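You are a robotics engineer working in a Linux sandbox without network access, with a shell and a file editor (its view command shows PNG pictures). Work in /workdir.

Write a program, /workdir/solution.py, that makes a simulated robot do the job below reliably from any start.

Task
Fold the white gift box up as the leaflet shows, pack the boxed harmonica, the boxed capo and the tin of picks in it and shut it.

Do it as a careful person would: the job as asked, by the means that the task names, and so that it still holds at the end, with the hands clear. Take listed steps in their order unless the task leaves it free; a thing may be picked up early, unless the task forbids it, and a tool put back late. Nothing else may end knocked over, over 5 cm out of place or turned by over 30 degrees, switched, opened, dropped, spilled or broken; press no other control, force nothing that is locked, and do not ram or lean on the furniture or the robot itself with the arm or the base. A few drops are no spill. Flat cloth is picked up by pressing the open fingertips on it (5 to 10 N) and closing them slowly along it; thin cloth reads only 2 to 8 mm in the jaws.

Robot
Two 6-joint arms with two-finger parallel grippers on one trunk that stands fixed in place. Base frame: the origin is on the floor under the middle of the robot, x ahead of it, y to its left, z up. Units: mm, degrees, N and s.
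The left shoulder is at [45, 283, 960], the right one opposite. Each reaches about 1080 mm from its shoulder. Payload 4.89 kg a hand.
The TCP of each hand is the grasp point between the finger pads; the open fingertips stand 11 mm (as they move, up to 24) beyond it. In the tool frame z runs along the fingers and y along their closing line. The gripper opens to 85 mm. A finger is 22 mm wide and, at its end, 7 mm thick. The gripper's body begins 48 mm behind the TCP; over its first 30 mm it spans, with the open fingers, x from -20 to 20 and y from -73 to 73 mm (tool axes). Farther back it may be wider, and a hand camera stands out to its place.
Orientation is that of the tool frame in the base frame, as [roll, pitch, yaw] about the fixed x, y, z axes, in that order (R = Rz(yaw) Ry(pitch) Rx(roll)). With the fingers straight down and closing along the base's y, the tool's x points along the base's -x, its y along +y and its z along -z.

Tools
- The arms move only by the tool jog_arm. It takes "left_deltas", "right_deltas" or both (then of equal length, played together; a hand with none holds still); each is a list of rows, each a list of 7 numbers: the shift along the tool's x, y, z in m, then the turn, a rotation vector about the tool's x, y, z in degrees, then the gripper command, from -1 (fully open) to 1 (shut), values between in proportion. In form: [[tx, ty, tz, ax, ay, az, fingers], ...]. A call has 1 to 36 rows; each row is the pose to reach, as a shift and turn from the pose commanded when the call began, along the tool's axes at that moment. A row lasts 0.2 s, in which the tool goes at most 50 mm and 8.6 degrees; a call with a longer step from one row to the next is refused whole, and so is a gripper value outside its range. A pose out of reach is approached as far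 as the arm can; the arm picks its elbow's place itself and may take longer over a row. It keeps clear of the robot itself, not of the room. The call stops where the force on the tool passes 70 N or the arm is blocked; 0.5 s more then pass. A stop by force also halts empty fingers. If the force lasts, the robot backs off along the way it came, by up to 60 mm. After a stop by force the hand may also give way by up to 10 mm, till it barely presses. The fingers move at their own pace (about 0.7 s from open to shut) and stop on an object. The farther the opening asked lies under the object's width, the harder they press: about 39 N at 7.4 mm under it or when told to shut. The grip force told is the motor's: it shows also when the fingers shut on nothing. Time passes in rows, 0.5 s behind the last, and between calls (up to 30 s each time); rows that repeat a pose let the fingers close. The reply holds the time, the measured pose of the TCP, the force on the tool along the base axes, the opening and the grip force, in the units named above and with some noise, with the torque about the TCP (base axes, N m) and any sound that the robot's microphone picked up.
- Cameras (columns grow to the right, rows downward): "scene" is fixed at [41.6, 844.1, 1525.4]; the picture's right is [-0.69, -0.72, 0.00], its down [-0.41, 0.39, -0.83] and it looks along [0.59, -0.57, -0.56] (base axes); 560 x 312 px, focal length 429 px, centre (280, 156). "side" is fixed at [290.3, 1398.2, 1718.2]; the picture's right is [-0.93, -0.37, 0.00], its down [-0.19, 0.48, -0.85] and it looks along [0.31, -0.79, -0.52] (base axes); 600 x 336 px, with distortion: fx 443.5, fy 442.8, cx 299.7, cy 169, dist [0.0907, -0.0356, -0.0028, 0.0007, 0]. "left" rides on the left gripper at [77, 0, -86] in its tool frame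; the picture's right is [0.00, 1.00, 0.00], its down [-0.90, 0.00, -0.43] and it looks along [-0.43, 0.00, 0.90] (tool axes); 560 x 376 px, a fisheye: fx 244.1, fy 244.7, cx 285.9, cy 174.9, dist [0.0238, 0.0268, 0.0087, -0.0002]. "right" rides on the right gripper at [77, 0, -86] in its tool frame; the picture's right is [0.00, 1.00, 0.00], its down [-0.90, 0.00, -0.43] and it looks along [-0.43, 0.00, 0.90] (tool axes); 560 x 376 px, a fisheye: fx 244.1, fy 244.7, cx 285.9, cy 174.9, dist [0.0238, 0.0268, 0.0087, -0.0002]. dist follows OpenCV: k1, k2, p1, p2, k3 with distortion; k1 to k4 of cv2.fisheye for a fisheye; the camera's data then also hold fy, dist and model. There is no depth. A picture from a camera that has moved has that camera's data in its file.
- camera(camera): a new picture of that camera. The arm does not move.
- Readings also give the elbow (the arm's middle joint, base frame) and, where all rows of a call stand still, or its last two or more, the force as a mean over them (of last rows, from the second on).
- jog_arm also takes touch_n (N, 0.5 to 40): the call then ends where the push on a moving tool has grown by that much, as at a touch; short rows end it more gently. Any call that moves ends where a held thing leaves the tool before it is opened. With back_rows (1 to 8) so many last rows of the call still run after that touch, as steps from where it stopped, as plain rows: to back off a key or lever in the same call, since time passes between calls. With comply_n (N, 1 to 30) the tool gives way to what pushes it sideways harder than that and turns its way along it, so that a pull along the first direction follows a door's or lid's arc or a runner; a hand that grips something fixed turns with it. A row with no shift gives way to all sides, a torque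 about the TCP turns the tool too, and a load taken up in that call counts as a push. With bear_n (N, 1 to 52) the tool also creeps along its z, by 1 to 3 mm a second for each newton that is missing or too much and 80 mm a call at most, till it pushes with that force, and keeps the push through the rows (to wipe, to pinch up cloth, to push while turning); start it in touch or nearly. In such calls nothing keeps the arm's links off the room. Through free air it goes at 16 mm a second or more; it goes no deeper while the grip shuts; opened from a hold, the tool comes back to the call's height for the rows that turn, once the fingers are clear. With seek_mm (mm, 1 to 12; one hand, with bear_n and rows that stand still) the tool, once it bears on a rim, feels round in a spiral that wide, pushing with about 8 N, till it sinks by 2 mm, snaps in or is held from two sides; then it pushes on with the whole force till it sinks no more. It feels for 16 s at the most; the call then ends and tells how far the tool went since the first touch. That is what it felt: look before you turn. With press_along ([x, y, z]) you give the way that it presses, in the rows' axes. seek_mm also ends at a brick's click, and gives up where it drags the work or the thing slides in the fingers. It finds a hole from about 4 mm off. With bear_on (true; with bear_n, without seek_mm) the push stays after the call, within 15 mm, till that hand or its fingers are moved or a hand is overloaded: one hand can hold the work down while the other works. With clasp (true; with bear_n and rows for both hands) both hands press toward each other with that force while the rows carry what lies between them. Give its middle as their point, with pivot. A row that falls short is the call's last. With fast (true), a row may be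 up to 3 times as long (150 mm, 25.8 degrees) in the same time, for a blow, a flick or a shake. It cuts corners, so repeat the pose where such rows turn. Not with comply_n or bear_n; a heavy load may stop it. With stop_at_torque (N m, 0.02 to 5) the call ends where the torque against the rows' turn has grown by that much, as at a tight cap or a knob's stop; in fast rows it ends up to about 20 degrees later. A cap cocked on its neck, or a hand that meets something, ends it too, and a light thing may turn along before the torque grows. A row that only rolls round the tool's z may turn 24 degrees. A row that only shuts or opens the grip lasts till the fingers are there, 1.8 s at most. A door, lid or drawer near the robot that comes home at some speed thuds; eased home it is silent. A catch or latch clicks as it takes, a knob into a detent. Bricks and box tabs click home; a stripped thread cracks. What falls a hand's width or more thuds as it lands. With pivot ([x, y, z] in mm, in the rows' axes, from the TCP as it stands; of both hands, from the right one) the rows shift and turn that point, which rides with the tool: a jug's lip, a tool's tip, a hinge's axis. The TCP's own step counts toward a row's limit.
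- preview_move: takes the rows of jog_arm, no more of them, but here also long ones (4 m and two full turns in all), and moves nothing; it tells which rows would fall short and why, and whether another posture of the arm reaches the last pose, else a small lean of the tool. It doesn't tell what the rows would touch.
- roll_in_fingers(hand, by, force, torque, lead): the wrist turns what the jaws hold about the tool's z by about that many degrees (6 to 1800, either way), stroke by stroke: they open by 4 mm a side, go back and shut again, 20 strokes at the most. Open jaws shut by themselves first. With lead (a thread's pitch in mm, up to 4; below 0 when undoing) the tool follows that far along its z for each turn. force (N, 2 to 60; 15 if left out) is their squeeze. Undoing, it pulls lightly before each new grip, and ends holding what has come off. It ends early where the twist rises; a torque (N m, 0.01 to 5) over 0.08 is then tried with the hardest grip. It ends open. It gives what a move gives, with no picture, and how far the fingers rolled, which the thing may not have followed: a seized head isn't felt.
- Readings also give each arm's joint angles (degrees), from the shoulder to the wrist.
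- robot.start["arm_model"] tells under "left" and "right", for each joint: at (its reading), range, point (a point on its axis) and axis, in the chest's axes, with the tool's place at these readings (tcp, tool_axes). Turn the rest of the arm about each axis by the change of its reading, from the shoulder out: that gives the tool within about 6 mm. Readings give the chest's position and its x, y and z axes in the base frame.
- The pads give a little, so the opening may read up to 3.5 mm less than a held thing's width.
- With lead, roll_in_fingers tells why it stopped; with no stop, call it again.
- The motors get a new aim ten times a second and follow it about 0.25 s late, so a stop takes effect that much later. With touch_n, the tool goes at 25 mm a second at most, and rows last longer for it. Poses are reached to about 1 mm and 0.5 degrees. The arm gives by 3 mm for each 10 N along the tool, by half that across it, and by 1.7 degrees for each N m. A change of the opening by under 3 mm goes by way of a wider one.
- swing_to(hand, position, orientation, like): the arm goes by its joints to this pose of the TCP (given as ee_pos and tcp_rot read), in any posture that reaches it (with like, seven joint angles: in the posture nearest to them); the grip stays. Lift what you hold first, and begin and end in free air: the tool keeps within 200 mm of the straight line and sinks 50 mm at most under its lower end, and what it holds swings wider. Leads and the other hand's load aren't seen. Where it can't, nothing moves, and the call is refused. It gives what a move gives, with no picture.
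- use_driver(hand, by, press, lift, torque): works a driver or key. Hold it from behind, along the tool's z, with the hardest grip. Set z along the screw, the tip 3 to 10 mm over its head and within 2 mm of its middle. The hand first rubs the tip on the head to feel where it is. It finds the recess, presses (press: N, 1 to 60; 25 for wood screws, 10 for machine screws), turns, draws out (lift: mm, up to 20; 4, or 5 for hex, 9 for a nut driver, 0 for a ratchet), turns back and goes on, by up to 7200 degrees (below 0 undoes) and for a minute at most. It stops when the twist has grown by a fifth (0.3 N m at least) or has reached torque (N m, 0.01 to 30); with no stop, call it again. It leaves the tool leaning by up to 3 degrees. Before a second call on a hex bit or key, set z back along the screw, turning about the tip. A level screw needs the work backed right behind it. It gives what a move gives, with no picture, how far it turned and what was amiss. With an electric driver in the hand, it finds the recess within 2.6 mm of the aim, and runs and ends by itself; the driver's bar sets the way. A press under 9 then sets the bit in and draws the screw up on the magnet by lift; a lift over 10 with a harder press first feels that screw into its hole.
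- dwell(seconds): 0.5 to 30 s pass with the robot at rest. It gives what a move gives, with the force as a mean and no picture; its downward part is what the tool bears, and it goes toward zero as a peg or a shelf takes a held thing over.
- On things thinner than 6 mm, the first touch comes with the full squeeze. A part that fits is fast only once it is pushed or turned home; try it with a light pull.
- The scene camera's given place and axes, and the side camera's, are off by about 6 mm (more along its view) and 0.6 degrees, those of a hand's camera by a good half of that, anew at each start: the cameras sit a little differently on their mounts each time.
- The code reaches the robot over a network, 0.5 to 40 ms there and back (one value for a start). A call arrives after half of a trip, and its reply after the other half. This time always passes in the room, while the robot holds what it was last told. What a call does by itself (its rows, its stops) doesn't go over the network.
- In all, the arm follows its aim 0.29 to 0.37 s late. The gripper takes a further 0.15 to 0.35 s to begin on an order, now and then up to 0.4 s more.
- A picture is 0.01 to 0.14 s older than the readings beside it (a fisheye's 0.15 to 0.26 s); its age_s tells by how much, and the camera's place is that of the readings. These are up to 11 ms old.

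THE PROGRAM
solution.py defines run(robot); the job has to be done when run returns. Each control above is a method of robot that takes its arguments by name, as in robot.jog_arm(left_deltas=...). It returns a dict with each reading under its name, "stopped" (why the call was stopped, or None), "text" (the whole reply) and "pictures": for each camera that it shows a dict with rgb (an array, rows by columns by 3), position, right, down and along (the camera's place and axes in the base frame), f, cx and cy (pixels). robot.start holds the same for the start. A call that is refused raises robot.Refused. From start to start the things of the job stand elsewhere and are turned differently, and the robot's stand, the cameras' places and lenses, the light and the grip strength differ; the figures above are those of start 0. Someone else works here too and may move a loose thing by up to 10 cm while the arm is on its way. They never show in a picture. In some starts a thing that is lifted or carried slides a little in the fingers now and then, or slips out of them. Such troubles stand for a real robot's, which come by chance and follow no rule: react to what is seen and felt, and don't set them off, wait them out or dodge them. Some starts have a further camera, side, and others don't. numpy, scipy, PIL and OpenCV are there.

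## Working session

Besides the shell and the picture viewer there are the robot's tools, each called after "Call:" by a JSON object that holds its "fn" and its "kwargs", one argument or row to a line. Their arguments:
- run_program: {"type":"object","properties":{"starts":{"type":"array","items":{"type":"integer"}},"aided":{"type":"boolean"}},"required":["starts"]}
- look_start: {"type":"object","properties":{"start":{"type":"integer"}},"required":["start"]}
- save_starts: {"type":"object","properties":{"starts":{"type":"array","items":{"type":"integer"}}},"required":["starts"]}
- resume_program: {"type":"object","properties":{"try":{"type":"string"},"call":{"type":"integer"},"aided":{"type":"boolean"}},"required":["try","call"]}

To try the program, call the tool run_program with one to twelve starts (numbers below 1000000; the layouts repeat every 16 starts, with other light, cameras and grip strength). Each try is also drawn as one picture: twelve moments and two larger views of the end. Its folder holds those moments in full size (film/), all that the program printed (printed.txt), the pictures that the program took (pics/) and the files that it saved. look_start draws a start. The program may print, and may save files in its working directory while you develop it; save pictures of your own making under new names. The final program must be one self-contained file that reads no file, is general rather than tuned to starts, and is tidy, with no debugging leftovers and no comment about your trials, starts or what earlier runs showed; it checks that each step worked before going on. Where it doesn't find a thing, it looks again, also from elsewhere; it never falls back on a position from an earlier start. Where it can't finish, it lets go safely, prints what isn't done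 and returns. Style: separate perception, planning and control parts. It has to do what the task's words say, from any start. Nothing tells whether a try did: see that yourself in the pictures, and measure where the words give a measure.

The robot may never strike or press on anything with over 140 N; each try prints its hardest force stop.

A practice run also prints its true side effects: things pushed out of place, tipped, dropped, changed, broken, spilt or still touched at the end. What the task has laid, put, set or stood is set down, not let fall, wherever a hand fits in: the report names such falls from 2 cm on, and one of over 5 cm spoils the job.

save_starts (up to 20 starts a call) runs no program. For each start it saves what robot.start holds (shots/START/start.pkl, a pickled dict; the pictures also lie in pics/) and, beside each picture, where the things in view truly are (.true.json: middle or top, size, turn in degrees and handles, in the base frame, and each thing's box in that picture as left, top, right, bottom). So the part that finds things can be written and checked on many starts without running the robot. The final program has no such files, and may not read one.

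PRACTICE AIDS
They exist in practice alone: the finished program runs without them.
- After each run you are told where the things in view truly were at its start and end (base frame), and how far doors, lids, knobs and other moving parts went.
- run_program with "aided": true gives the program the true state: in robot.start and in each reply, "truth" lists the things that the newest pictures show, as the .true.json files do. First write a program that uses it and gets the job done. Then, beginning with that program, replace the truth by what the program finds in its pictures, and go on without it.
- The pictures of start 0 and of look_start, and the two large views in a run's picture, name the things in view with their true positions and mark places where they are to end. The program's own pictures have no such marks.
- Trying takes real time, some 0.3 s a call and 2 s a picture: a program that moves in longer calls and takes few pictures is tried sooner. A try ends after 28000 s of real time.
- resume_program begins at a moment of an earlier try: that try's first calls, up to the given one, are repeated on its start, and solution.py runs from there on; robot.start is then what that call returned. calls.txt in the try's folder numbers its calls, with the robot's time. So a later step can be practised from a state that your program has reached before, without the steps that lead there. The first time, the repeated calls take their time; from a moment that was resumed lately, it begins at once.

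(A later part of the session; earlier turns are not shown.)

```bash
cd /workdir && cat dev/parts/50_setting.py dev/parts/70_shutting.py; cat dev/b dev/tail.py dev/x2.py
```

```text
# ---------------------------------------------------------------------------- the job: finding and placing the blank


def survey(bench):
    """Find the blank, the table and the items, and learn how the cameras sit."""
    hands, eyes = bench.hands, bench.eyes

    def view_from(x, y, spread, z, yaw=0, lean=0):
        paths = {hand: [(vec(x, y + spread * side, z), attitude(-side * yaw, y=-lean), FULL_OPENING)]
                 for hand, side in SIDE_OF.items()}
        hands.move_together(Frame(), paths, rest=1)
        return [eyes.take(hand) for hand in HANDS]

    for x in (760, 680, 820):
        pictures = view_from(x, 0, 260, 1090)
        if frame := find_blank(pictures):
            break
    else:
        raise Unfinished("no flat blank is to be seen")
    x, y, _ = frame.to_base(MIDDLE)
    for yaw, ahead, spread in ((90, 0, 180), (0, 50, 220), (-90, 0, 290)):
        pictures += view_from(min(x, 790) + ahead, y, spread, frame.z + 190, yaw, lean=8)
    fit, _ = calibrate(pictures, frame, 10)
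    if not fit.is_good:
        raise Unfinished("the blank cannot be measured")
    bench.box = fit.box
    if cos(frame.yaw) < 0.3:
        raise Unfinished("the blank lies the wrong way round for the arms")

    poses = {hand: (vec(0, y, CARD), attitude(x=-10 * SIDE_OF[hand])) for hand, y in zip(HANDS, (230, -55))}
    hover(bench, poses)
    for _ in range(TRIES):
        above = min(bench.touch_down(hand, *pose) for hand, pose in poses.items())
        bench.box = Box(bench.box.frame.moved(z=above + PAD_GIVE))
        if above > -4.5:
            break
    else:
        raise Unfinished("the blank cannot be felt")
    fit, eyes.mounts = calibrate(pictures, bench.box.frame, 0.2)
    bench.box = fit.box
    eyes.table_colours = {hand: table_colour([p for p in pictures if p.hand == hand], bench.box) for hand in HANDS}
    pictures += [Picture(hand, eyes.robot.start["pictures"][hand]) for hand in HANDS]
    pictures = [eyes.corrected(picture) for picture in pictures]
    bench.table = Table(pictures, bench.box)
    rise_from_blank(bench)
    for item in ITEMS:
        bench.places[item] = best_sighting(pictures, item, bench.box.frame.z) or search(bench, item)


def hover(bench, poses):
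    """Bring the shut fingers of the hands just over these poses."""
    for hand in poses:
        if abs(heading(bench.hands.pose(hand, bench.box.frame)[1])) > 120:
            bench.go(hand, [bench.reachable(hand, bench.tip(hand), DOWN)])
    paths = {hand: [bench.reachable(hand, vec(*tip[:2], height), axes, 0) for height in (100, 22)]
             for hand, (tip, axes) in poses.items()}
    bench.hands.move_together(bench.box.frame, paths, rest=1)


def rise_from_blank(bench):
    """Raise both hands and find the blank anew."""
    paths = {hand: [(bench.tip(hand) + 30 * UP, bench.hands.pose(hand, bench.box.frame)[1]),
                    bench.reachable(hand, MIDDLE + vec(0, 130 * side, 180), lengthwise(hand), FULL_OPENING)]
             for hand, side in SIDE_OF.items()}
    bench.hands.move_together(bench.box.frame, paths, rest=1)
    pictures = [bench.eyes.take(hand) for hand in HANDS]
    fit = track_box(bench.box, pictures, {}, 24)
    if fit.share < 0.7 and (frame := find_blank(pictures, [bench.box.frame.z])):
        fit = max(fit, track_box(Box(frame), pictures, {}), key=lambda fit: fit.met)
    if not fit.is_good:
        raise Unfinished("the blank is lost from sight")
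    bench.box = fit.box


def position_blank(bench):
    """Move aside any item that is in the way, slide the blank to the table's edge and pin it there."""
    edge = bench.table.near_edge()
    if edge is None:
        raise Unfinished("the table's edge is not to be seen")
    goal = choose_work_place(bench.table, edge, bench.box.frame, bench.places)
    if blocking := items_in_the_way(bench.places, bench.box.frame, goal):
        for item in blocking:
            move_aside(bench, item, goal)
        for hand, side in SIDE_OF.items():
            bench.travel(hand, MIDDLE + vec(0, 130 * side, 180), lengthwise(hand), FULL_OPENING)
        bench.glance()
    for _ in range(3 * TRIES):
        if ends := strokes(bench.box.frame, goal):
            push_blank(bench, ends[0], edge)
            continue
        placed = bench.box.frame
        bench.hold("left", vec(0, 30, CARD), 45, lean=35)
        bench.look("right", -60)
        if np.linalg.norm(bench.box.frame.origin - placed.origin) < 5 and abs(bench.box.frame.yaw) < 2.5:
            return
        bench.let_go()
    raise Unfinished("the blank does not go where it is pushed")


def push_blank(bench, end, edge):
    """Push the flat blank by its rim, with the fingertips on the table or, beyond its edge, lower still."""
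    start, rims = bench.box.frame, pushers(bench.box.frame, end)
    paths = {}
    for hand, (tip, out) in rims.items():
        upright = attitude(x=-10 * SIDE_OF[hand] * (len(rims) - 1))
        axes = within_reach(hand, max(start, end, key=lambda frame: frame.to_base(tip)[0]), tip, upright)
        overhangs = max(frame.to_base(tip)[0] for frame in (start, end)) < edge - 24
        tip = tip + (against(tip, UP, axes)[2] - (9 if overhangs else 2.5)) * UP
        paths[hand] = [(start.to_base(tip + 6 * out), start.axes @ axes)]
        paths[hand] += [(frame.to_base(tip), frame.axes @ axes) for frame in frames_between(start, end, 8)]
    hover(bench, {hand: (start.from_base(path[0][0]), start.axes.T @ path[0][1]) for hand, path in paths.items()})
    bench.hands.move_together(Frame(), {hand: path[:1] for hand, path in paths.items()}, speed=60, rest=1)
    if max(bench.force(hand)[2] for hand in rims) < 11:
        bench.hands.move_together(Frame(), paths, speed=40, rest=1)
        bench.box = Box(end)
    rise_from_blank(bench)


# ---------------------------------------------------------------------------- the job: shutting

SHUT = {"back wall": 89, "lid": 92, "flap": 88}


def push_lid(bench, poses, seconds=0):
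    """Push the lid from behind through these angles of back wall and lid, and ease it back."""
    axes = attitude(90, -45)
    path = [behind(bench.box.with_angles({"back wall": wall, "lid": lid}), "lid", 135 - lid / 3, axes) for wall, lid in poses]
    approach = [(path[0][0] + vec(0, y, z), axes) for y, z in ((80, 25), (50, 0))]
    bench.travel("left", *approach[0], 0)
    if bench.go("left", [*approach, *path], rest=3):
        bench.hands.wait(seconds)
    bench.go("left", [*path[:0:-2], path[0], *approach[::-1]])


def tuck_flap(bench):
    """The left hand braces the back wall and lowers the lid while the right one leads the flap in."""
    tip, axes, opening = straddling(bench.box, 45)
    bench.travel("left", tip + vec(0, 170, 25), axes, opening)
    bench.go("left", [(tip + vec(0, y, z), axes) for y, z in ((150, 10), (110, 5), (60, 7), (30, 6), (10, 2), (0, 0))]
             + [straddling(bench.box, lid) for lid in (50, 55)], rest=2)
    bench.let_go()
    tucking = lengthwise("left", -50)

    def on_flap(lid, flap):
        """The finger's upper corner keeps its place on the flap, so as not to drag the lid down."""
        point, _, inside = bench.box.with_angles({"back wall": 90, "lid": lid, "flap": flap}).spot("flap", 31)
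        return point - CARD / 2 * inside - FINGER * vec(0, cos(50), sin(50)), tucking

    bench.go("right", [(vec(0, -135, 90), lengthwise("right", 35)), (vec(0, -135, 100), attitude(0, 45)), (vec(0, -135, 100), tucking)])
    bench.go("left", [straddling(bench.box, lid) for lid in (60, 65)], rest=2)
    bench.go("right", [on_flap(65, flap) for flap in (30, 45, 60, 75, 90, 105, 114)], rest=2)
    tip = on_flap(72, 114)[0]
    stages = ((69, on_flap(69, 114)[0]), (73, tip), (78, tip), (83, tip - 4 * Y), (84, tip + vec(0, -30, 3)), (89, tip + vec(0, -45, 25)))
    for lid, tip in stages:
        bench.hands.move_together(bench.box.frame, {"left": [straddling(bench.box, lid)], "right": [(tip, tucking)]}, rest=3)
        if is_blocked := bench.force("left")[2] > 14:
            break
    bench.go("right", [(vec(0, -115, tip[2]), tucking), (vec(0, -125, 110), tucking)], rest=1)
    return not is_blocked


def press_lid(bench):
    """Press the lid home near its front; the touch is too light to crush a flap that sits on the wall."""
    pressing = lengthwise("left", -25)
    bench.go("right", [(vec(0, -60, 115), pressing), (vec(0, -60, 85), pressing)])
    bench.touch_down("right", vec(0, -60, 54), pressing)
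    bench.go("right", [(vec(0, -60, 115), pressing), (vec(0, -140, 130), pressing)])


def stays_shut(bench):
    """Take the left hand off the lid and look at the box from both ends."""
    tip, axes = bench.hands.pose("left", bench.box.frame)
    bench.go("left", [(tip + vec(0, y, z), axes) for y, z in ((10, 12), (60, 45), (150, 70), (210, 130))])
    bench.box = bench.box.with_angles(SHUT)
    bench.travel("left", vec(0, 240, 200), lengthwise("left"), FULL_OPENING)
    bench.travel("right", vec(0, -90, 160), lengthwise("right"), FULL_OPENING)
    return bench.glance(share=0.52) and bench.angle("back wall") + bench.angle("lid") > 175


def shut(bench):
    """Crease the lid, lower it with the wings and the flap inside, and see that it stays down."""
    wall_top = vec(0, -84, 48)
    bench.look("left", 330, LID_RAISED)
    bench.hold("right", wall_top, 15, lean=35)
    walls = np.linspace(np.clip(bench.angle("back wall") - 9, 8, 25), 90, 6)
    push_lid(bench, [(wall, 0) for wall in walls] + [(90, lid) for lid in range(8, 49, 8)], 30)
    bench.box = bench.box.with_angles({"back wall": 45, "lid": 23})
    for _ in range(TRIES):
        if tuck_flap(bench):
            press_lid(bench)
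        if stays_shut(bench):
            return
        bench.box = bench.box.with_angles({"back wall": 47, "lid": 45, "flap": 65})
        bench.look("right", -90, {"lid": (20, 70)})
        bench.hold("right", wall_top, 15, lean=35)
    raise Unfinished("the lid does not stay shut")


def withdraw(bench):
    """Set down anything that is held and take the hands up and away from the box."""
    hands = bench.hands
    bench.let_go()
    for hand, side in SIDE_OF.items():
        tip, axes = hands.pose(hand)
        if hands.opening[hand] == 0 and hands.width(hand) > 15:
            hands.move(hand, Frame(), [(vec(*tip[:2], bench.box.frame.z), axes)], touch_n=6)
            hands.stay(hand, 2, opening=min(hands.width(hand) + 12, FULL_OPENING))
        clear = vec(min(tip[0], 720), side * max(side * tip[1], 260), max(tip[2], 1020))
        hands.move(hand, Frame(), [(vec(*tip[:2], max(tip[2], 950)), axes), (clear, axes)])


STEPS = (
    ("finding the things", survey),
    ("placing the blank", position_blank),
    ("the sides", fold_sides),
    ("the front ears", fold_front_ears),
    ("the front wall", lock_front),
    ("the back ears", fold_back_ears),
    ("the back wall", raise_back_wall),
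    ("the wings and the flap", fold_wings_and_flap),
    ("packing", pack_items),
    ("shutting the lid", shut),
)


def run(robot):
    bench = Bench(robot)
    for index, (_, step) in enumerate(STEPS):
        try:
            step(bench)
        except (Unfinished, robot.Refused) as trouble:
            print(f"Stopped: {trouble}. Not done: {', '.join(name for name, _ in STEPS[index:])}.")
            break
    else:
        print("The box is folded, packed and shut.")
    withdraw(bench)
#!/usr/bin/env python3
# b [to] | b final | b RUNDIR[,RUNDIR] from to
import sys,glob,pickle,base64,zlib,os
a=sys.argv[1:]; src=''.join(open(f).read() for f in sorted(glob.glob('/workdir/dev/parts/*.py')))
if a!=['final']:
    state,fr,to='',0,int(a[-1]) if a else 99
    if len(a)==3:
        frs=list(map(int,a[1].split(','))); fr=frs[0]; sts=[]
        for d in sorted(sum((glob.glob('/workdir/runs/'+x+('' if '_' in x else '*')) for x in a[0].split(',')),[])):
            for k in frs:
              if os.path.exists(f'{d}/state{k}.pkl'): sts.append(pickle.load(open(f'{d}/state{k}.pkl','rb'))); sts[-1][1]['step']=k; print('resume',d,'step',k,'call',sts[-1][0])
        state=base64.b64encode(zlib.compress(pickle.dumps(sts))).decode()
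    src+=f'\n_FROM,_TO,_STATE={fr},{to},{state!r}\n'+open('/workdir/dev/tail.py').read()
    if os.environ.get('X'): src+='\n'+open('/workdir/dev/'+os.environ['X']).read()
open('/workdir/solution.py','w').write(src); compile(src,'solution.py','exec')


# ======== dev only
import pickle as _pk, base64 as _b64, zlib as _z, time as _time, traceback as _tb, json as _json
_LOG=open('log.txt','w')
def _say(*a): print(*a,file=_LOG,flush=True)
def _ab(n): return 'FLOOR' if n=='floor' else ''.join(w[0] for w in n.replace('left','near').replace('right','far').replace('lid wing','wing').replace('lid flap','flap').split())
class _Spy:
    def __init__(s,robot):
        s.r=robot; s.start=robot.start; s.Refused=robot.Refused; s.n=0; s.T={}; s.fresh={}; s.t=0; s.last=robot.start; s.pics=[]; s.cams=['scene','left','right']
        try: robot.camera(camera='side') if _SIDE else 1/0; s.cams.append('side'); s.n=1
        except Exception: pass
    def _note(s,r):
        s.n+=1; s.t=r.get('time_s',s.t); tr=r.get('truth') or []; tr=tr['things'] if isinstance(tr,dict) else tr
        return {t['name']:t for t in tr}
    def camera(s,**k):
        r=s.r.camera(**k); t=s._note(r); s.fresh.update(t); s.pics.append((s.n,k['camera'],t)); return r
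    def dwell(s,**k): r=s.r.dwell(**k); s._note(r); return r
    def jog_arm(s,**k):
        r=s.r.jog_arm(**k); s._note(r); s.last=r
        ex=[l[:110] for l in r['text'].split('\n') if not l.startswith(('stops so far','time_s','left_','right_','chest','left joints','right joints','truth'))]
        B=_B[0]; fr=B.box.frame if B.box else Frame(); old=B.hands.reading; B.hands.reading=r
        _say('  #%d %.1f'%(s.n,s.t),' | '.join('%s %s F%s w%.0f'%(h[0],B.hands.tip(h,fr).round(1),B.hands.force(h,fr).round(1),B.hands.width(h)) for h in HANDS if h+'_deltas' in k),*[e.replace('the force on the tool changed by as much as was asked','TOUCH').split('; the commanded')[0] for e in ex])
        B.hands.reading=old
        if _TRACE[0]: s.trace()
        return r
    def trace(s):
        T={}
        for c in _TRACE[0]:
            if c in s.cams: T.update(s._note(s.r.camera(camera=c)))
        b=T.get('white gift box')
        _say('      T',' '.join('%s=%.0f'%(_ab(n[15:]),t['now']) for n,t in sorted(T.items()) if 'now' in t and abs(t['now'])>2),(b['centre'],b['yaw']) if b else '')
_TRACE=[()]
_B=[None]; _FIX=False; _SIDE=False; _MID=False
def _report(tag,met=''):
    B=_B[0]; S=B.hands.robot; T=S.fresh; S.fresh={}; b=T.get('white gift box'); f=B.box.frame
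    tr={_ab(n[15:]):t['now'] for n,t in T.items() if 'now' in t}; es={_ab(n):a for n,a in B.box.angles.items()}
    _say('%s #%d (%.1f %.1f %.1f)'%(tag,S.n,f.x,f.y,f.yaw),'err(%.1f %.1f %.1f)'%(f.x-b['centre'][0],f.y-b['centre'][1],f.yaw-b['yaw']) if b else '',met,
         ' '.join('%s=%s/%s'%(k,'%.0f'%es[k] if k in es else '-','%.0f'%tr[k] if k in tr else '?') for k in sorted(set(tr)|set(es)) if abs(es.get(k,0))>1 or abs(tr.get(k,0))>2))
_track=track_box; _FITS=[]; _MET=[0]
def track_box(box,pictures,ranges,span=0):
    out=_track(box,pictures,ranges,span); _MET.append('%d/%.2f'%(out.met,out.share)); S=_B[0].hands.robot
    _FITS.append(dict(n=S.n,k=len(pictures),frame=tuple(box.frame.__dict__.values()),angles=box.angles,ranges=ranges,span=span,mounts=_B[0].eyes.mounts,casts=_B[0].eyes.table_colours,views=[(p.hand,p.given[0]) for p in pictures],truth=dict(S.fresh))); return out
def _wrap(f,tag):
    def g(*a,**k):
        del _MET[:]; r=f(*a,**k); T=dict(_B[0].hands.robot.fresh); _report(tag,' '.join(_MET))
        if _FIX and 'white gift box' in T and tag=='LOOK':
            B=_B[0]; b=T['white gift box']; fr=B.box.frame; fix=[]
            if not r or np.hypot(fr.x-b['centre'][0],fr.y-b['centre'][1])>3.5 or abs(fr.yaw-b['yaw'])>1.5: fr=Frame(*b['centre'][:2],fr.z,b['yaw']); fix.append('frame')
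            tr={n[15:].replace('left','near').replace('right','far').replace('lid wing','wing').replace('lid flap','flap'):t['now'] for n,t in T.items() if 'now' in t}
            new={n:v for n,v in tr.items() if abs(v-B.box.angles.get(n,0))>(4 if n in('back wall','lid') else 10)}
            B.box=Box(fr,{**B.box.angles,**new})
            if fix or new: _say('FIX',*fix,*new)
            return True
        return r
    return g
Bench.glance=_wrap(Bench.glance,'LOOK'); rise_from_blank=_wrap(rise_from_blank,'RISE')
_find=find_item
def find_item(picture,item,level):
    s=_find(picture,item,level); S=_B[0].hands.robot
    t=[x for n,x in S.pics[-1][2].items() if item.name in n] if S.pics else []
    if _B[0].table is not None and len(_B[0].places)==3:
        _say('ITEM #%d'%S.n,item.name,s and '(%.1f %.1f %.0f) %s fit %.1f'%(s.frame.x,s.frame.y,s.frame.yaw,s.size,s.misfit),'true',[(x['centre'],x['yaw'],x['tilt']) for x in t])
    return s
def _pack_state(B):
    fr=lambda f:tuple(f.__dict__.values())
    return dict(frame=fr(B.box.frame),angles=B.box.angles,mounts=B.eyes.mounts,casts=B.eyes.table_colours,holder=B.holder,aim=B.hands.aim,opening=B.hands.opening,
        places={i.name:(fr(p.frame),p.size) for i,p in B.places.items()},bare=np.packbits(B.table.bare),other=np.packbits(B.table.other),reading={k:v for k,v in B.hands.reading.items() if k not in('pictures','truth')})
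def _unpack(B,s):
    B.box=Box(Frame(*s['frame']),s['angles']); B.eyes.mounts=s['mounts']; B.eyes.table_colours=s['casts']; B.holder=s['holder']; B.hands.aim=s['aim']; B.hands.opening=s['opening']; B.hands.reading=s['reading']
    B.places={i:Sighting(Frame(*s['places'][i.name][0]),s['places'][i.name][1]) for i in ITEMS}
    T=B.table=Table.__new__(Table); T.height=B.box.frame.z; T.grid=level_grid(T.XS,T.YS,T.height); n=T.grid[...,0].size
    T.bare,T.other=(np.unpackbits(s[k])[:n].reshape(T.grid.shape[:2])>0 for k in ('bare','other'))
def run(robot):
    np.set_printoptions(suppress=True); S=_Spy(robot)
    if _STATE: n0,st=min(_pk.loads(_z.decompress(_b64.b64decode(_STATE))),key=lambda x:np.abs(np.subtract(x[1]['reading']['left_ee_pos'],robot.start['left_ee_pos'])).sum()+np.abs(np.subtract(x[1]['reading']['right_ee_pos'],robot.start['right_ee_pos'])).sum()); S.start={**robot.start,**st['reading']} if not _MID else robot.start; S.n+=n0
    B=_B[0]=Bench(S)
    if _STATE: _unpack(B,st)
    if _MID: B.hands.reading=robot.start; B.hands.aim={h:B.hands.pose(h) for h in HANDS}
    done=[]
    try:
        for i,(name,step) in enumerate(STEPS):
            if i<_FROM or i>_TO: continue
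            _say('== %d %s'%(i,name)); step(B); done.append('%d:%.0fs'%(i,S.t))
            _pk.dump((S.n,_pack_state(B)),open('state%d.pkl'%(i+1),'wb'))
        print('OK',*done)
    except Exception as e:
        _say(_tb.format_exc()); print('FAILED after',*done,'|',repr(e))
    _pk.dump(_FITS,open('fits.pkl','wb')); _pk.dump(S.pics,open('truths.pkl','wb'))
    if _TO>=len(STEPS)-1: withdraw(B)
def _twice(b): raise_back_wall(b); _say('again'); raise_back_wall(b)
STEPS=STEPS[:6]+(('the back wall',_twice),)+STEPS[7:]
_carry=carry; _drops=[1]
def carry(bench,hand,grip,frame,path):
    if _drops and hand=='left' and len(path)==2 and grip.size[1]>90:
        _drops.pop(); tip,axes=path[0]
        _carry(bench,hand,grip,frame,[(vec(tip[0],255,tip[2]),axes)])
        bench.hands.stay(hand,3,opening=70); _say('DROPPED'); return False
    return _carry(bench,hand,grip,frame,path)
```

View /workdir/runs/079_start66/film.png

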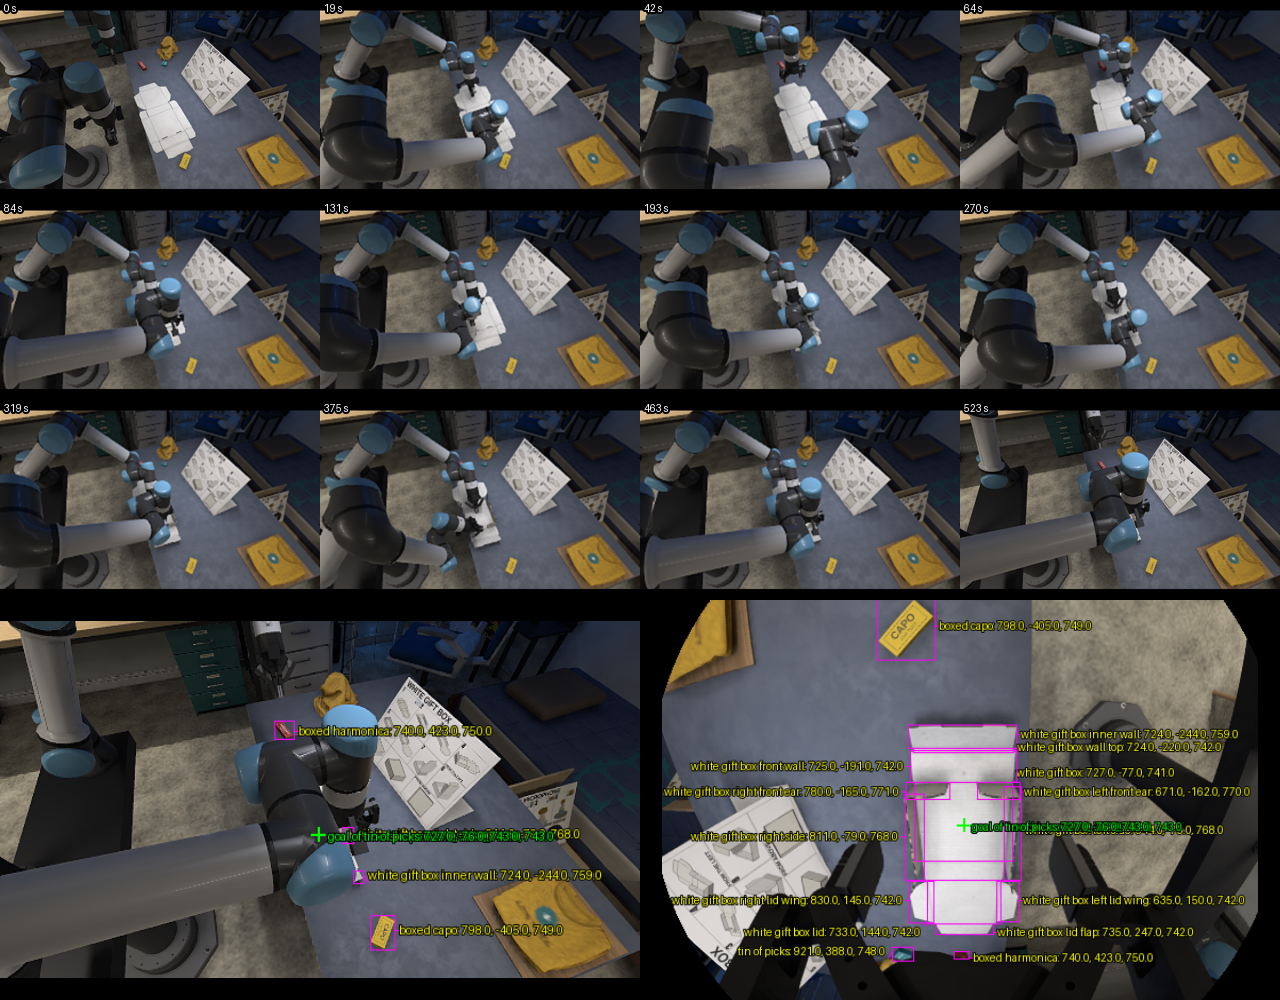

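```bash
cd /workdir && ls runs/079_start66/pics; sed -n 1,86p runs/079_start66/calls.txt | tr '\n' ';'
```

```text
000_left.json
000_left.png
000_right.json
000_right.png
000_scene.json
000_scene.png
000_side.json
000_side.png
002_left.json
002_left.png
003_right.json
003_right.png
006_left.json
006_left.png
007_right.json
007_right.png
009_left.json
009_left.png
010_right.json
010_right.png
013_left.json
013_left.png
014_right.json
014_right.png
021_left.json
021_left.png
022_right.json
022_right.png
024_right.json
024_right.png
027_right.json
027_right.png
037_right.json
037_right.png
040_left.json
040_left.png
041_right.json
041_right.png
048_left.json
048_left.png
049_right.json
049_right.png
055_left.json
055_left.png
056_right.json
056_right.png
063_left.json
063_left.png
064_right.json
064_right.png
072_right.json
072_right.png
082_right.json
082_right.png
105_right.json
105_right.png
112_right.json
112_right.png
119_right.json
119_right.png
195_right.json
195_right.png
214_right.json
214_right.png
233_right.json
233_right.png
247_right.json
247_right.png
266_right.json
266_right.png
1 2.2 s jog_arm;2 2.2 s camera;3 2.3 s camera;4 6.2 s jog_arm;5 6.2 s camera;6 6.2 s camera;7 9.2 s jog_arm;8 9.2 s camera;9 9.2 s camera;10 12.2 s jog_arm;11 12.3 s camera;12 12.3 s camera;13 16.7 s jog_arm;14 18.8 s jog_arm;15 20.7 s jog_arm;16 24.8 s jog_arm;17 24.9 s camera;18 24.9 s camera;19 28.5 s jog_arm;20 28.5 s camera;21 30.4 s jog_arm;22 30.4 s camera;23 32.8 s jog_arm;24 34.4 s jog_arm;25 35.8 s jog_arm;26 37.3 s jog_arm;27 38.7 s jog_arm;28 39.7 s jog_arm;29 41.8 s jog_arm;30 41.8 s camera;31 43.2 s jog_arm;32 45.8 s jog_arm;33 45.8 s camera;34 45.9 s camera;35 49.4 s jog_arm;36 50.6 s jog_arm;37 53.2 s jog_arm;38 56.4 s jog_arm;39 56.5 s camera;40 56.5 s camera;41 60.0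 s jog_arm;42 61.3 s jog_arm;43 63.9 s jog_arm;44 67.1 s jog_arm;45 67.1 s camera;46 67.1 s camera;47 70.7 s jog_arm;48 72.1 s jog_arm;49 74.7 s jog_arm;50 77.9 s jog_arm;51 78.0 s camera;52 78.0 s camera;53 80.0 s jog_arm;54 82.6 s jog_arm;55 84.5 s jog_arm;56 88.5 s jog_arm;57 91.2 s jog_arm;58 91.2 s camera;59 95.3 s jog_arm;60 100.3 s jog_arm;61 130.8 s dwell;62 161.3 s dwell;63 164.6 s jog_arm;64 168.2 s jog_arm;65 168.2 s camera;66 172.3 s jog_arm;67 173.7 s jog_arm;68 175.2 s jog_arm;69 176.6 s jog_arm;70 178.0 s jog_arm;71 179.4 s jog_arm;72 180.8 s jog_arm;73 182.2 s jog_arm;74 183.6 s jog_arm;75 185.0 s jog_arm;76 186.4 s jog_arm;77 187.6 s jog_arm;78 192.6 s jog_arm;79 223.1 s dwell;80 253.6 s dwell;81 256.0 s jog_arm;82 259.6 s jog_arm;83 259.6 s camera;84 263.7 s jog_arm;85 266.3 s jog_arm;86 270.2 s jog_arm;
```

```bash
cd /workdir && python3 -c "
from PIL import Image
n=['119_right','195_right','214_right','233_right','247_right','266_right']
W=Image.new('RGB',(560*3,376*2))
for i,x in enumerate(n): W.paste(Image.open(f'runs/079_start66/pics/{x}.png'),((i%3)*560,(i//3)*376))
W.save('dev/fail66.png')
W=Image.new('RGB',(1280,720))
for i,x in enumerate(['08_319s','09_375s','10_463s','11_523s']):
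    im=Image.open(f'runs/079_start66/film/{x}.png'); print(im.size); W.paste(im.resize((640,360)),((i%2)*640,(i//2)*360))
W.save('dev/fail66b.png')
"
```

```text
(640, 400)
(640, 400)
(640, 400)
(640, 400)
```

View /workdir/dev/fail66.png

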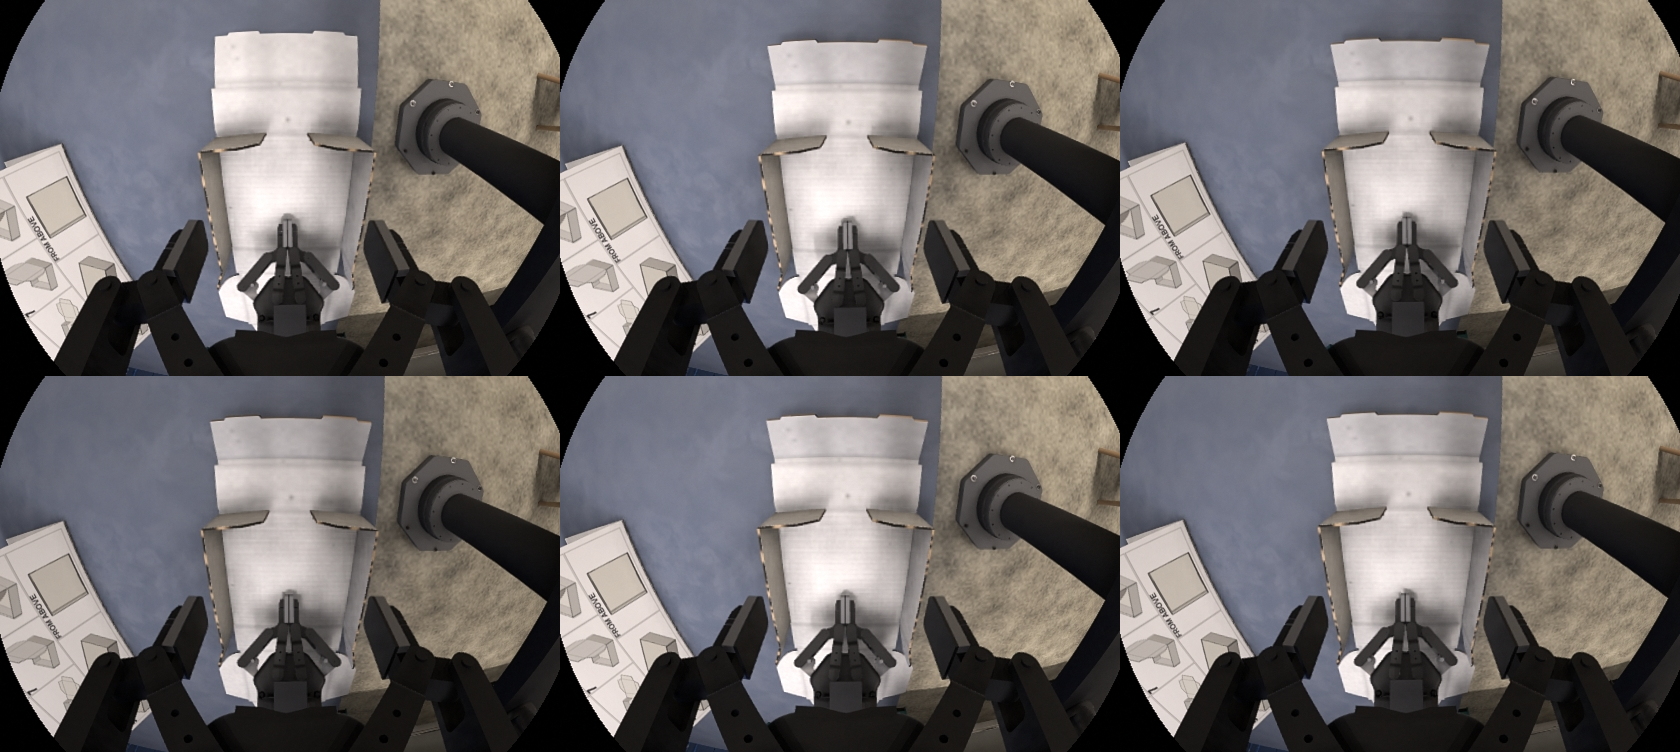

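```bash
cd /workdir && dev/b 99 && cat dev/l dev/k && python3 -c "
from PIL import Image
import glob
fs=sorted(glob.glob('runs/079_start72/pics/*.png')); print([f.split('/')[-1][:-4] for f in fs])
"; cat runs/079_start72/calls.txt | awk '$4!="jog_arm"' | tr '\n' ';'
```

```text
#!/bin/bash
# l RUN [from] : compact log, truth on the same line
cat /workdir/runs/$1*/log.txt | sed -e ':a;N;$!ba;s/\n      T/ ‖/g' | sed -E 's/ (nbe|fbe|nfe|ffe)=-?[0-9]+\b( |$)/ /g; s/ (nbe|fbe|nfe|ffe)=-?[0-9]+\b( |$)/ /g; s/, 741.0//; s/\.0([],)])/\1/g; s/stopped in row [0-9]+ \((left|right) hand\)://; s/  +/ /g' | cut -c1-${W:-190} | tail -n +${2:-1}
#!/bin/bash
# k RUN : looks of steps 6+ only
for d in /workdir/runs/$1*; do echo "${d##*/} $(cat $d/printed.txt | cut -c1-150)"; sed -n '/^== 6/,$p' $d/log.txt | grep -E "^(==|LOOK)|limit|Unfinished" | sed -E 's/ (ns|fs|wt|iw|nfe|ffe|nbe|fbe)=[-0-9]+\/[-0-9?]+//g; s/^LOOK #[0-9]+ \([^)]*\)//' | cut -c1-130; done
['000_left', '000_right', '000_scene', '000_side', '002_left', '003_right', '006_left', '007_right', '009_left', '010_right', '013_left', '014_right', '023_left', '024_right', '026_right', '029_right', '041_right', '045_left', '046_right', '052_left', '053_right', '060_left', '061_right', '068_left', '069_right', '077_right', '087_right', '110_right', '117_right', '124_right', '147_right', '184_right', '219_right', '231_left', '238_left', '243_left', '250_left', '256_left', '274_left', '292_left', '296_left', '298_left', '299_right', '303_left', '305_left', '315_left', '316_right', '317_right', '320_left', '322_left', '333_left', '334_right', '335_right', '337_right', '339_right', '349_left', '350_right', '351_right', '353_left', '354_right', '384_left', '385_right']
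2 2.2 s camera;3 2.2 s camera;5 6.1 s camera;6 6.1 s camera;8 9.2 s camera;9 9.2 s camera;11 12.2 s camera;12 12.2 s camera;19 26.7 s camera;20 26.7 s camera;22 31.4 s camera;24 33.2 s camera;34 47.2 s camera;37 52.2 s camera;38 52.2 s camera;43 64.2 s camera;44 64.2 s camera;49 76.6 s camera;50 76.7 s camera;55 87.2 s camera;56 87.2 s camera;62 100.5 s camera;65 140.1 s dwell;66 170.6 s dwell;69 176.6 s camera;83 231.3 s dwell;84 261.8 s dwell;87 267.8 s camera;93 284.0 s camera;99 300.3 s camera;120 336.7 s camera;152 433.5 s camera;185 490.2 s camera;196 521.0 s camera;202 537.5 s camera;207 552.8 s camera;213 567.0 s camera;216 579.1 s dwell;219 586.0 s camera;233 613.5 s dwell;236 620.4 s camera;253 648.6 s camera;257 657.1 s camera;259 659.9 s camera;260 659.9 s camera;263 665.0 s camera;265 668.9 s camera;275 691.8 s camera;276 691.8 s camera;277 692.0 s camera;280 697.7 s camera;282 699.6 s camera;292 722.0 s camera;293 722.0 s camera;294 722.3 s camera;296 725.6 s camera;298 727.6 s camera;307 743.7 s camera;308 743.7 s camera;309 744.0 s camera;311 745.4 s camera;312 745.5 s camera;319 796.9 s dwell;340 847.5 s camera;341 847.5 s camera;
```

Call:
{"fn": "run_program", "kwargs": {
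  "starts": [63,66,72],
  "aided": true
}}

```text
start 63: the program ran to its end; ended at 789 s after 315 calls; force stops 0; side effects: none; picture: runs/080_start63/film.png
truly, at the start (base frame, mm): white gift box middle [744.0, -63.0, 741.0], turned -24.0 degrees; boxed harmonica middle [667.0, 449.0, 750.0], turned 3.0 degrees; white gift box inside top [745.0, -61.0, 743.0], turned -24.0 degrees; boxed capo middle [636.0, -407.0, 749.0], turned 30.0 degrees; tin of picks middle [624.0, 325.0, 748.0], turned -91.0 degrees; white gift box inner wall middle [674.0, -220.0, 741.0], turned to -0.0 degrees (shut 90.0, open 0.0); white gift box wall top middle [686.0, -194.0, 741.0], turned to -0.0 degrees (shut 90.0, open 0.0); white gift box front wall middle [698.0, -166.0, 741.0], turned to -0.0 degrees (shut 90.0, open 0.0); white gift box left front ear middle [600.0, -121.0, 741.0], turned to -0.0 degrees (shut 90.0, open 0.0); white gift box right front ear middle [797.0, -210.0, 741.0], turned to -0.0 degrees (shut 90.0, open 0.0); white gift box left side middle [646.0, -19.0, 741.0], turned to -0.0 degrees (shut 90.0, open 0.0); white gift box left lid wing middle [747.0, 182.0, 741.0], turned to 0.0 degrees (shut 90.0, open 0.0); white gift box right side middle [843.0, -107.0, 741.0], turned to -0.0 degrees (shut 90.0, open 0.0); white gift box left back ear middle [692.0, 84.0, 741.0], turned to 0.0 degrees (shut 90.0, open 0.0); white gift box lid middle [835.0, 139.0, 741.0], turned to 0.0 degrees (shut 90.0, open 0.0)
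truly, at the end (base frame, mm): white gift box middle [679.0, -106.0, 741.0], turned -1.0 degrees; boxed harmonica middle [650.0, -107.0, 753.0], turned -3.0 degrees; white gift box inside top [679.0, -104.0, 743.0], turned -1.0 degrees; boxed capo middle [702.0, -134.0, 752.0], turned -1.0 degrees; tin of picks middle [698.0, -62.0, 751.0], turned 179.0 degrees; white gift box wall top middle [678.0, -189.0, 795.0], turned to 78.3 degrees (shut 90.0, open 0.0); white gift box front wall middle [678.0, -192.0, 768.0], turned to 89.6 degrees (shut 90.0, open 0.0); white gift box inner wall middle [678.0, -185.0, 770.0], turned to 100.7 degrees (shut 90.0, open 0.0); white gift box lid flap middle [678.0, -181.0, 767.0], turned to 87.1 degrees (shut 90.0, open 0.0); white gift box right front ear middle [730.0, -190.0, 768.0], turned to 89.6 degrees (shut 90.0, open 0.0); white gift box left front ear middle [625.0, -188.0, 768.0], turned to 89.6 degrees (shut 90.0, open 0.0); white gift box lid middle [679.0, -100.0, 792.0], turned to 92.9 degrees (shut 90.0, open 0.0); white gift box right lid wing middle [754.0, -104.0, 771.0], turned to 94.7 degrees (shut 90.0, open 0.0); white gift box left lid wing middle [604.0, -101.0, 771.0], turned to 94.6 degrees (shut 90.0, open 0.0); white gift box right side middle [761.0, -107.0, 768.0], turned to 89.5 degrees (shut 90.0, open 0.0); white gift box left side middle [597.0, -104.0, 768.0], turned to 89.5 degrees (shut 90.0, open 0.0)
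truly, parts that move: white gift box inner wall turns from 90 (shut) to 0 (open) degrees: -0 at the start, -0 to 127 on the way, 100.7 at the end; white gift box wall top turns from 90 (shut) to 0 (open) degrees: -0 at the start, -0 to 80.5 on the way, 78.3 at the end; white gift box front wall turns from 90 (shut) to 0 (open) degrees: -0 at the start, -0.1 to 91.6 on the way, 89.6 at the end; white gift box left front ear turns from 90 (shut) to 0 (open) degrees: -0 at the start, -30.7 to 156.5 on the way, 89.6 at the end; white gift box right front ear turns from 90 (shut) to 0 (open) degrees: -0 at the start, -26.5 to 159.4 on the way, 89.6 at the end; white gift box left side turns from 90 (shut) to 0 (open) degrees: -0 at the start, -0 to 147.4 on the way, 89.5 at the end; white gift box left lid wing turns from 90 (shut) to 0 (open) degrees: 0 at the start, 0 to 166.3 on the way, 94.6 at the end; white gift box right side turns from 90 (shut) to 0 (open) degrees: -0 at the start, -0 to 145.7 on the way, 89.5 at the end
OK 0:26s 1:65s 2:233s 3:266s 4:434s 5:481s 6:496s 7:598s 8:683s 9:786s

start 66: the program ran to its end; ended at 529 s after 242 calls; force stops 0; side effects: none; picture: runs/080_start66/film.png
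truly, at the start (base frame, mm): white gift box middle [757.0, -132.0, 741.0], turned 5.0 degrees; boxed harmonica middle [740.0, 423.0, 750.0], turned -166.0 degrees; white gift box inside top [756.0, -130.0, 743.0], turned 5.0 degrees; boxed capo middle [777.0, -374.0, 749.0], turned 135.0 degrees; tin of picks middle [921.0, 388.0, 748.0], turned 145.0 degrees; white gift box left lid wing middle [639.0, 83.0, 741.0], turned to 0.0 degrees (shut 90.0, open 0.0); white gift box lid flap middle [727.0, 192.0, 741.0], turned to -0.0 degrees (shut 90.0, open 0.0); white gift box lid middle [736.0, 89.0, 741.0], turned to 0.0 degrees (shut 90.0, open 0.0); white gift box left front ear middle [659.0, -254.0, 741.0], turned to -0.0 degrees (shut 90.0, open 0.0); white gift box left side middle [649.0, -142.0, 741.0], turned to 0.0 degrees (shut 90.0, open 0.0); white gift box left back ear middle [639.0, -30.0, 741.0], turned to 0.0 degrees (shut 90.0, open 0.0); white gift box right lid wing middle [833.0, 101.0, 741.0], turned to 0.0 degrees (shut 90.0, open 0.0); white gift box back wall middle [746.0, -19.0, 741.0], turned to -0.0 degrees (shut 90.0, open 0.0); white gift box front wall middle [767.0, -245.0, 741.0], turned to -0.0 degrees (shut 90.0, open 0.0); white gift box wall top middle [770.0, -274.0, 741.0], turned to -0.0 degrees (shut 90.0, open 0.0); white gift box inner wall middle [773.0, -304.0, 741.0], turned to -0.0 degrees (shut 90.0, open 0.0)
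truly, at the end (base frame, mm): white gift box middle [729.0, -78.0, 741.0], turned -1.0 degrees; boxed harmonica middle [740.0, 423.0, 750.0], turned -166.0 degrees; white gift box inside top [729.0, -76.0, 743.0], turned -1.0 degrees; boxed capo middle [799.0, -405.0, 749.0], turned 135.0 degrees; tin of picks middle [921.0, 388.0, 748.0], turned 145.0 degrees; white gift box inner wall middle [725.0, -244.0, 760.0], turned to 32.9 degrees (shut 90.0, open 0.0); white gift box left front ear middle [673.0, -163.0, 770.0], turned to 84.4 degrees (shut 90.0, open 0.0); white gift box right front ear middle [782.0, -165.0, 771.0], turned to 84.5 degrees (shut 90.0, open 0.0); white gift box lid flap middle [736.0, 247.0, 742.0], turned to 0.1 degrees (shut 90.0, open 0.0); white gift box wall top middle [726.0, -221.0, 743.0], turned to 6.0 degrees (shut 90.0, open 0.0); white gift box front wall middle [727.0, -191.0, 742.0], turned to 0.8 degrees (shut 90.0, open 0.0); white gift box lid middle [734.0, 143.0, 742.0], turned to -0.2 degrees (shut 90.0, open 0.0); white gift box left lid wing middle [637.0, 149.0, 742.0], turned to -0.0 degrees (shut 90.0, open 0.0); white gift box left side middle [645.0, -76.0, 768.0], turned to 85.2 degrees (shut 90.0, open 0.0); white gift box right lid wing middle [832.0, 145.0, 742.0], turned to -0.0 degrees (shut 90.0, open 0.0); white gift box right side middle [813.0, -80.0, 768.0], turned to 84.9 degrees (shut 90.0, open 0.0)
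truly, parts that move: white gift box left lid wing turns from 90 (shut) to 0 (open) degrees: 0 at the start, 0 to 0 on the way, -0 at the end; white gift box lid flap turns from 90 (shut) to 0 (open) degrees: -0 at the start, -0 to 0.1 on the way, 0.1 at the end; white gift box lid turns from 90 (shut) to 0 (open) degrees: 0 at the start, -0.5 to 0 on the way, -0.2 at the end; white gift box left front ear turns from 90 (shut) to 0 (open) degrees: -0 at the start, -27.9 to 158.8 on the way, 84.4 at the end; white gift box left side turns from 90 (shut) to 0 (open) degrees: 0 at the start, 0 to 146.6 on the way, 85.2 at the end; white gift box left back ear turns from 90 (shut) to 0 (open) degrees: 0 at the start, -27.9 to 0.1 on the way, -13 at the end; white gift box right lid wing turns from 90 (shut) to 0 (open) degrees: 0 at the start, 0 to 0 on the way, -0 at the end; white gift box back wall turns from 90 (shut) to 0 (open) degrees: -0 at the start, -0 to 0.5 on the way, 0.2 at the end
FAILED after 0:24s 1:90s 2:258s 3:290s | Unfinished('the tabs of the front wall do not catch')

start 72: the program ran to its end; ended at 733 s after 305 calls; force stops 0; side effects: none; picture: runs/080_start72/film.png
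truly, at the start (base frame, mm): white gift box middle [799.0, -13.0, 741.0], turned 12.0 degrees; boxed harmonica middle [806.0, 431.0, 750.0], turned -96.0 degrees; white gift box inside top [799.0, -11.0, 743.0], turned 12.0 degrees; boxed capo middle [717.0, -306.0, 749.0], turned -84.0 degrees; tin of picks middle [668.0, 430.0, 748.0], turned -38.0 degrees; white gift box lid flap middle [732.0, 305.0, 741.0], turned to -0.0 degrees (shut 90.0, open 0.0); white gift box left lid wing middle [657.0, 187.0, 741.0], turned to 0.0 degrees (shut 90.0, open 0.0); white gift box lid middle [754.0, 204.0, 741.0], turned to 0.0 degrees (shut 90.0, open 0.0); white gift box left front ear middle [716.0, -145.0, 741.0], turned to -0.0 degrees (shut 90.0, open 0.0); white gift box left back ear middle [670.0, 75.0, 741.0], turned to 0.0 degrees (shut 90.0, open 0.0); white gift box left side middle [693.0, -35.0, 741.0], turned to -0.0 degrees (shut 90.0, open 0.0); white gift box right lid wing middle [848.0, 227.0, 741.0], turned to 0.0 degrees (shut 90.0, open 0.0); white gift box back wall middle [776.0, 98.0, 741.0], turned to -0.0 degrees (shut 90.0, open 0.0); white gift box front wall middle [822.0, -124.0, 741.0], turned to -0.0 degrees (shut 90.0, open 0.0); white gift box wall top middle [828.0, -153.0, 741.0], turned to -0.0 degrees (shut 90.0, open 0.0); white gift box inner wall middle [834.0, -182.0, 741.0], turned to -0.0 degrees (shut 90.0, open 0.0)
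truly, at the end (base frame, mm): white gift box middle [725.0, -78.0, 741.0], turned 0.0 degrees; boxed harmonica middle [697.0, -78.0, 753.0], turned 180.0 degrees; white gift box inside top [725.0, -76.0, 743.0], turned 0.0 degrees; boxed capo middle [751.0, -105.0, 752.0], turned 0.0 degrees; tin of picks middle [744.0, -32.0, 751.0], turned -90.0 degrees; white gift box wall top middle [726.0, -161.0, 795.0], turned to 78.5 degrees (shut 90.0, open 0.0); white gift box front wall middle [726.0, -164.0, 768.0], turned to 89.6 degrees (shut 90.0, open 0.0); white gift box inner wall middle [726.0, -157.0, 770.0], turned to 100.6 degrees (shut 90.0, open 0.0); white gift box lid flap middle [726.0, -153.0, 768.0], turned to 87.0 degrees (shut 90.0, open 0.0); white gift box left front ear middle [673.0, -161.0, 768.0], turned to 89.6 degrees (shut 90.0, open 0.0); white gift box right front ear middle [778.0, -161.0, 768.0], turned to 89.6 degrees (shut 90.0, open 0.0); white gift box lid middle [725.0, -71.0, 792.0], turned to 93.0 degrees (shut 90.0, open 0.0); white gift box left lid wing middle [650.0, -75.0, 772.0], turned to 95.3 degrees (shut 90.0, open 0.0); white gift box left side middle [644.0, -78.0, 768.0], turned to 89.5 degrees (shut 90.0, open 0.0); white gift box right lid wing middle [801.0, -74.0, 772.0], turned to 94.7 degrees (shut 90.0, open 0.0); white gift box right side middle [807.0, -77.0, 768.0], turned to 89.5 degrees (shut 90.0, open 0.0)
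truly, parts that move: white gift box lid flap turns from 90 (shut) to 0 (open) degrees: -0 at the start, -0 to 128.2 on the way, 87 at the end; white gift box left lid wing turns from 90 (shut) to 0 (open) degrees: 0 at the start, 0 to 167.6 on the way, 95.3 at the end; white gift box lid turns from 90 (shut) to 0 (open) degrees: 0 at the start, -0.5 to 93 on the way, 93 at the end; white gift box left front ear turns from 90 (shut) to 0 (open) degrees: -0 at the start, -50.6 to 156.5 on the way, 89.6 at the end; white gift box left back ear turns from 90 (shut) to 0 (open) degrees: 0 at the start, -50.6 to 157.5 on the way, 89.5 at the end; white gift box left side turns from 90 (shut) to 0 (open) degrees: -0 at the start, -0 to 152.3 on the way, 89.5 at the end; white gift box right lid wing turns from 90 (shut) to 0 (open) degrees: 0 at the start, 0 to 167 on the way, 94.7 at the end; white gift box back wall turns from 90 (shut) to 0 (open) degrees: -0 at the start, -0 to 90.5 on the way, 88.5 at the end
OK 0:24s 1:96s 2:263s 3:296s 4:358s 5:404s 6:420s 7:524s 8:627s 9:730s
```

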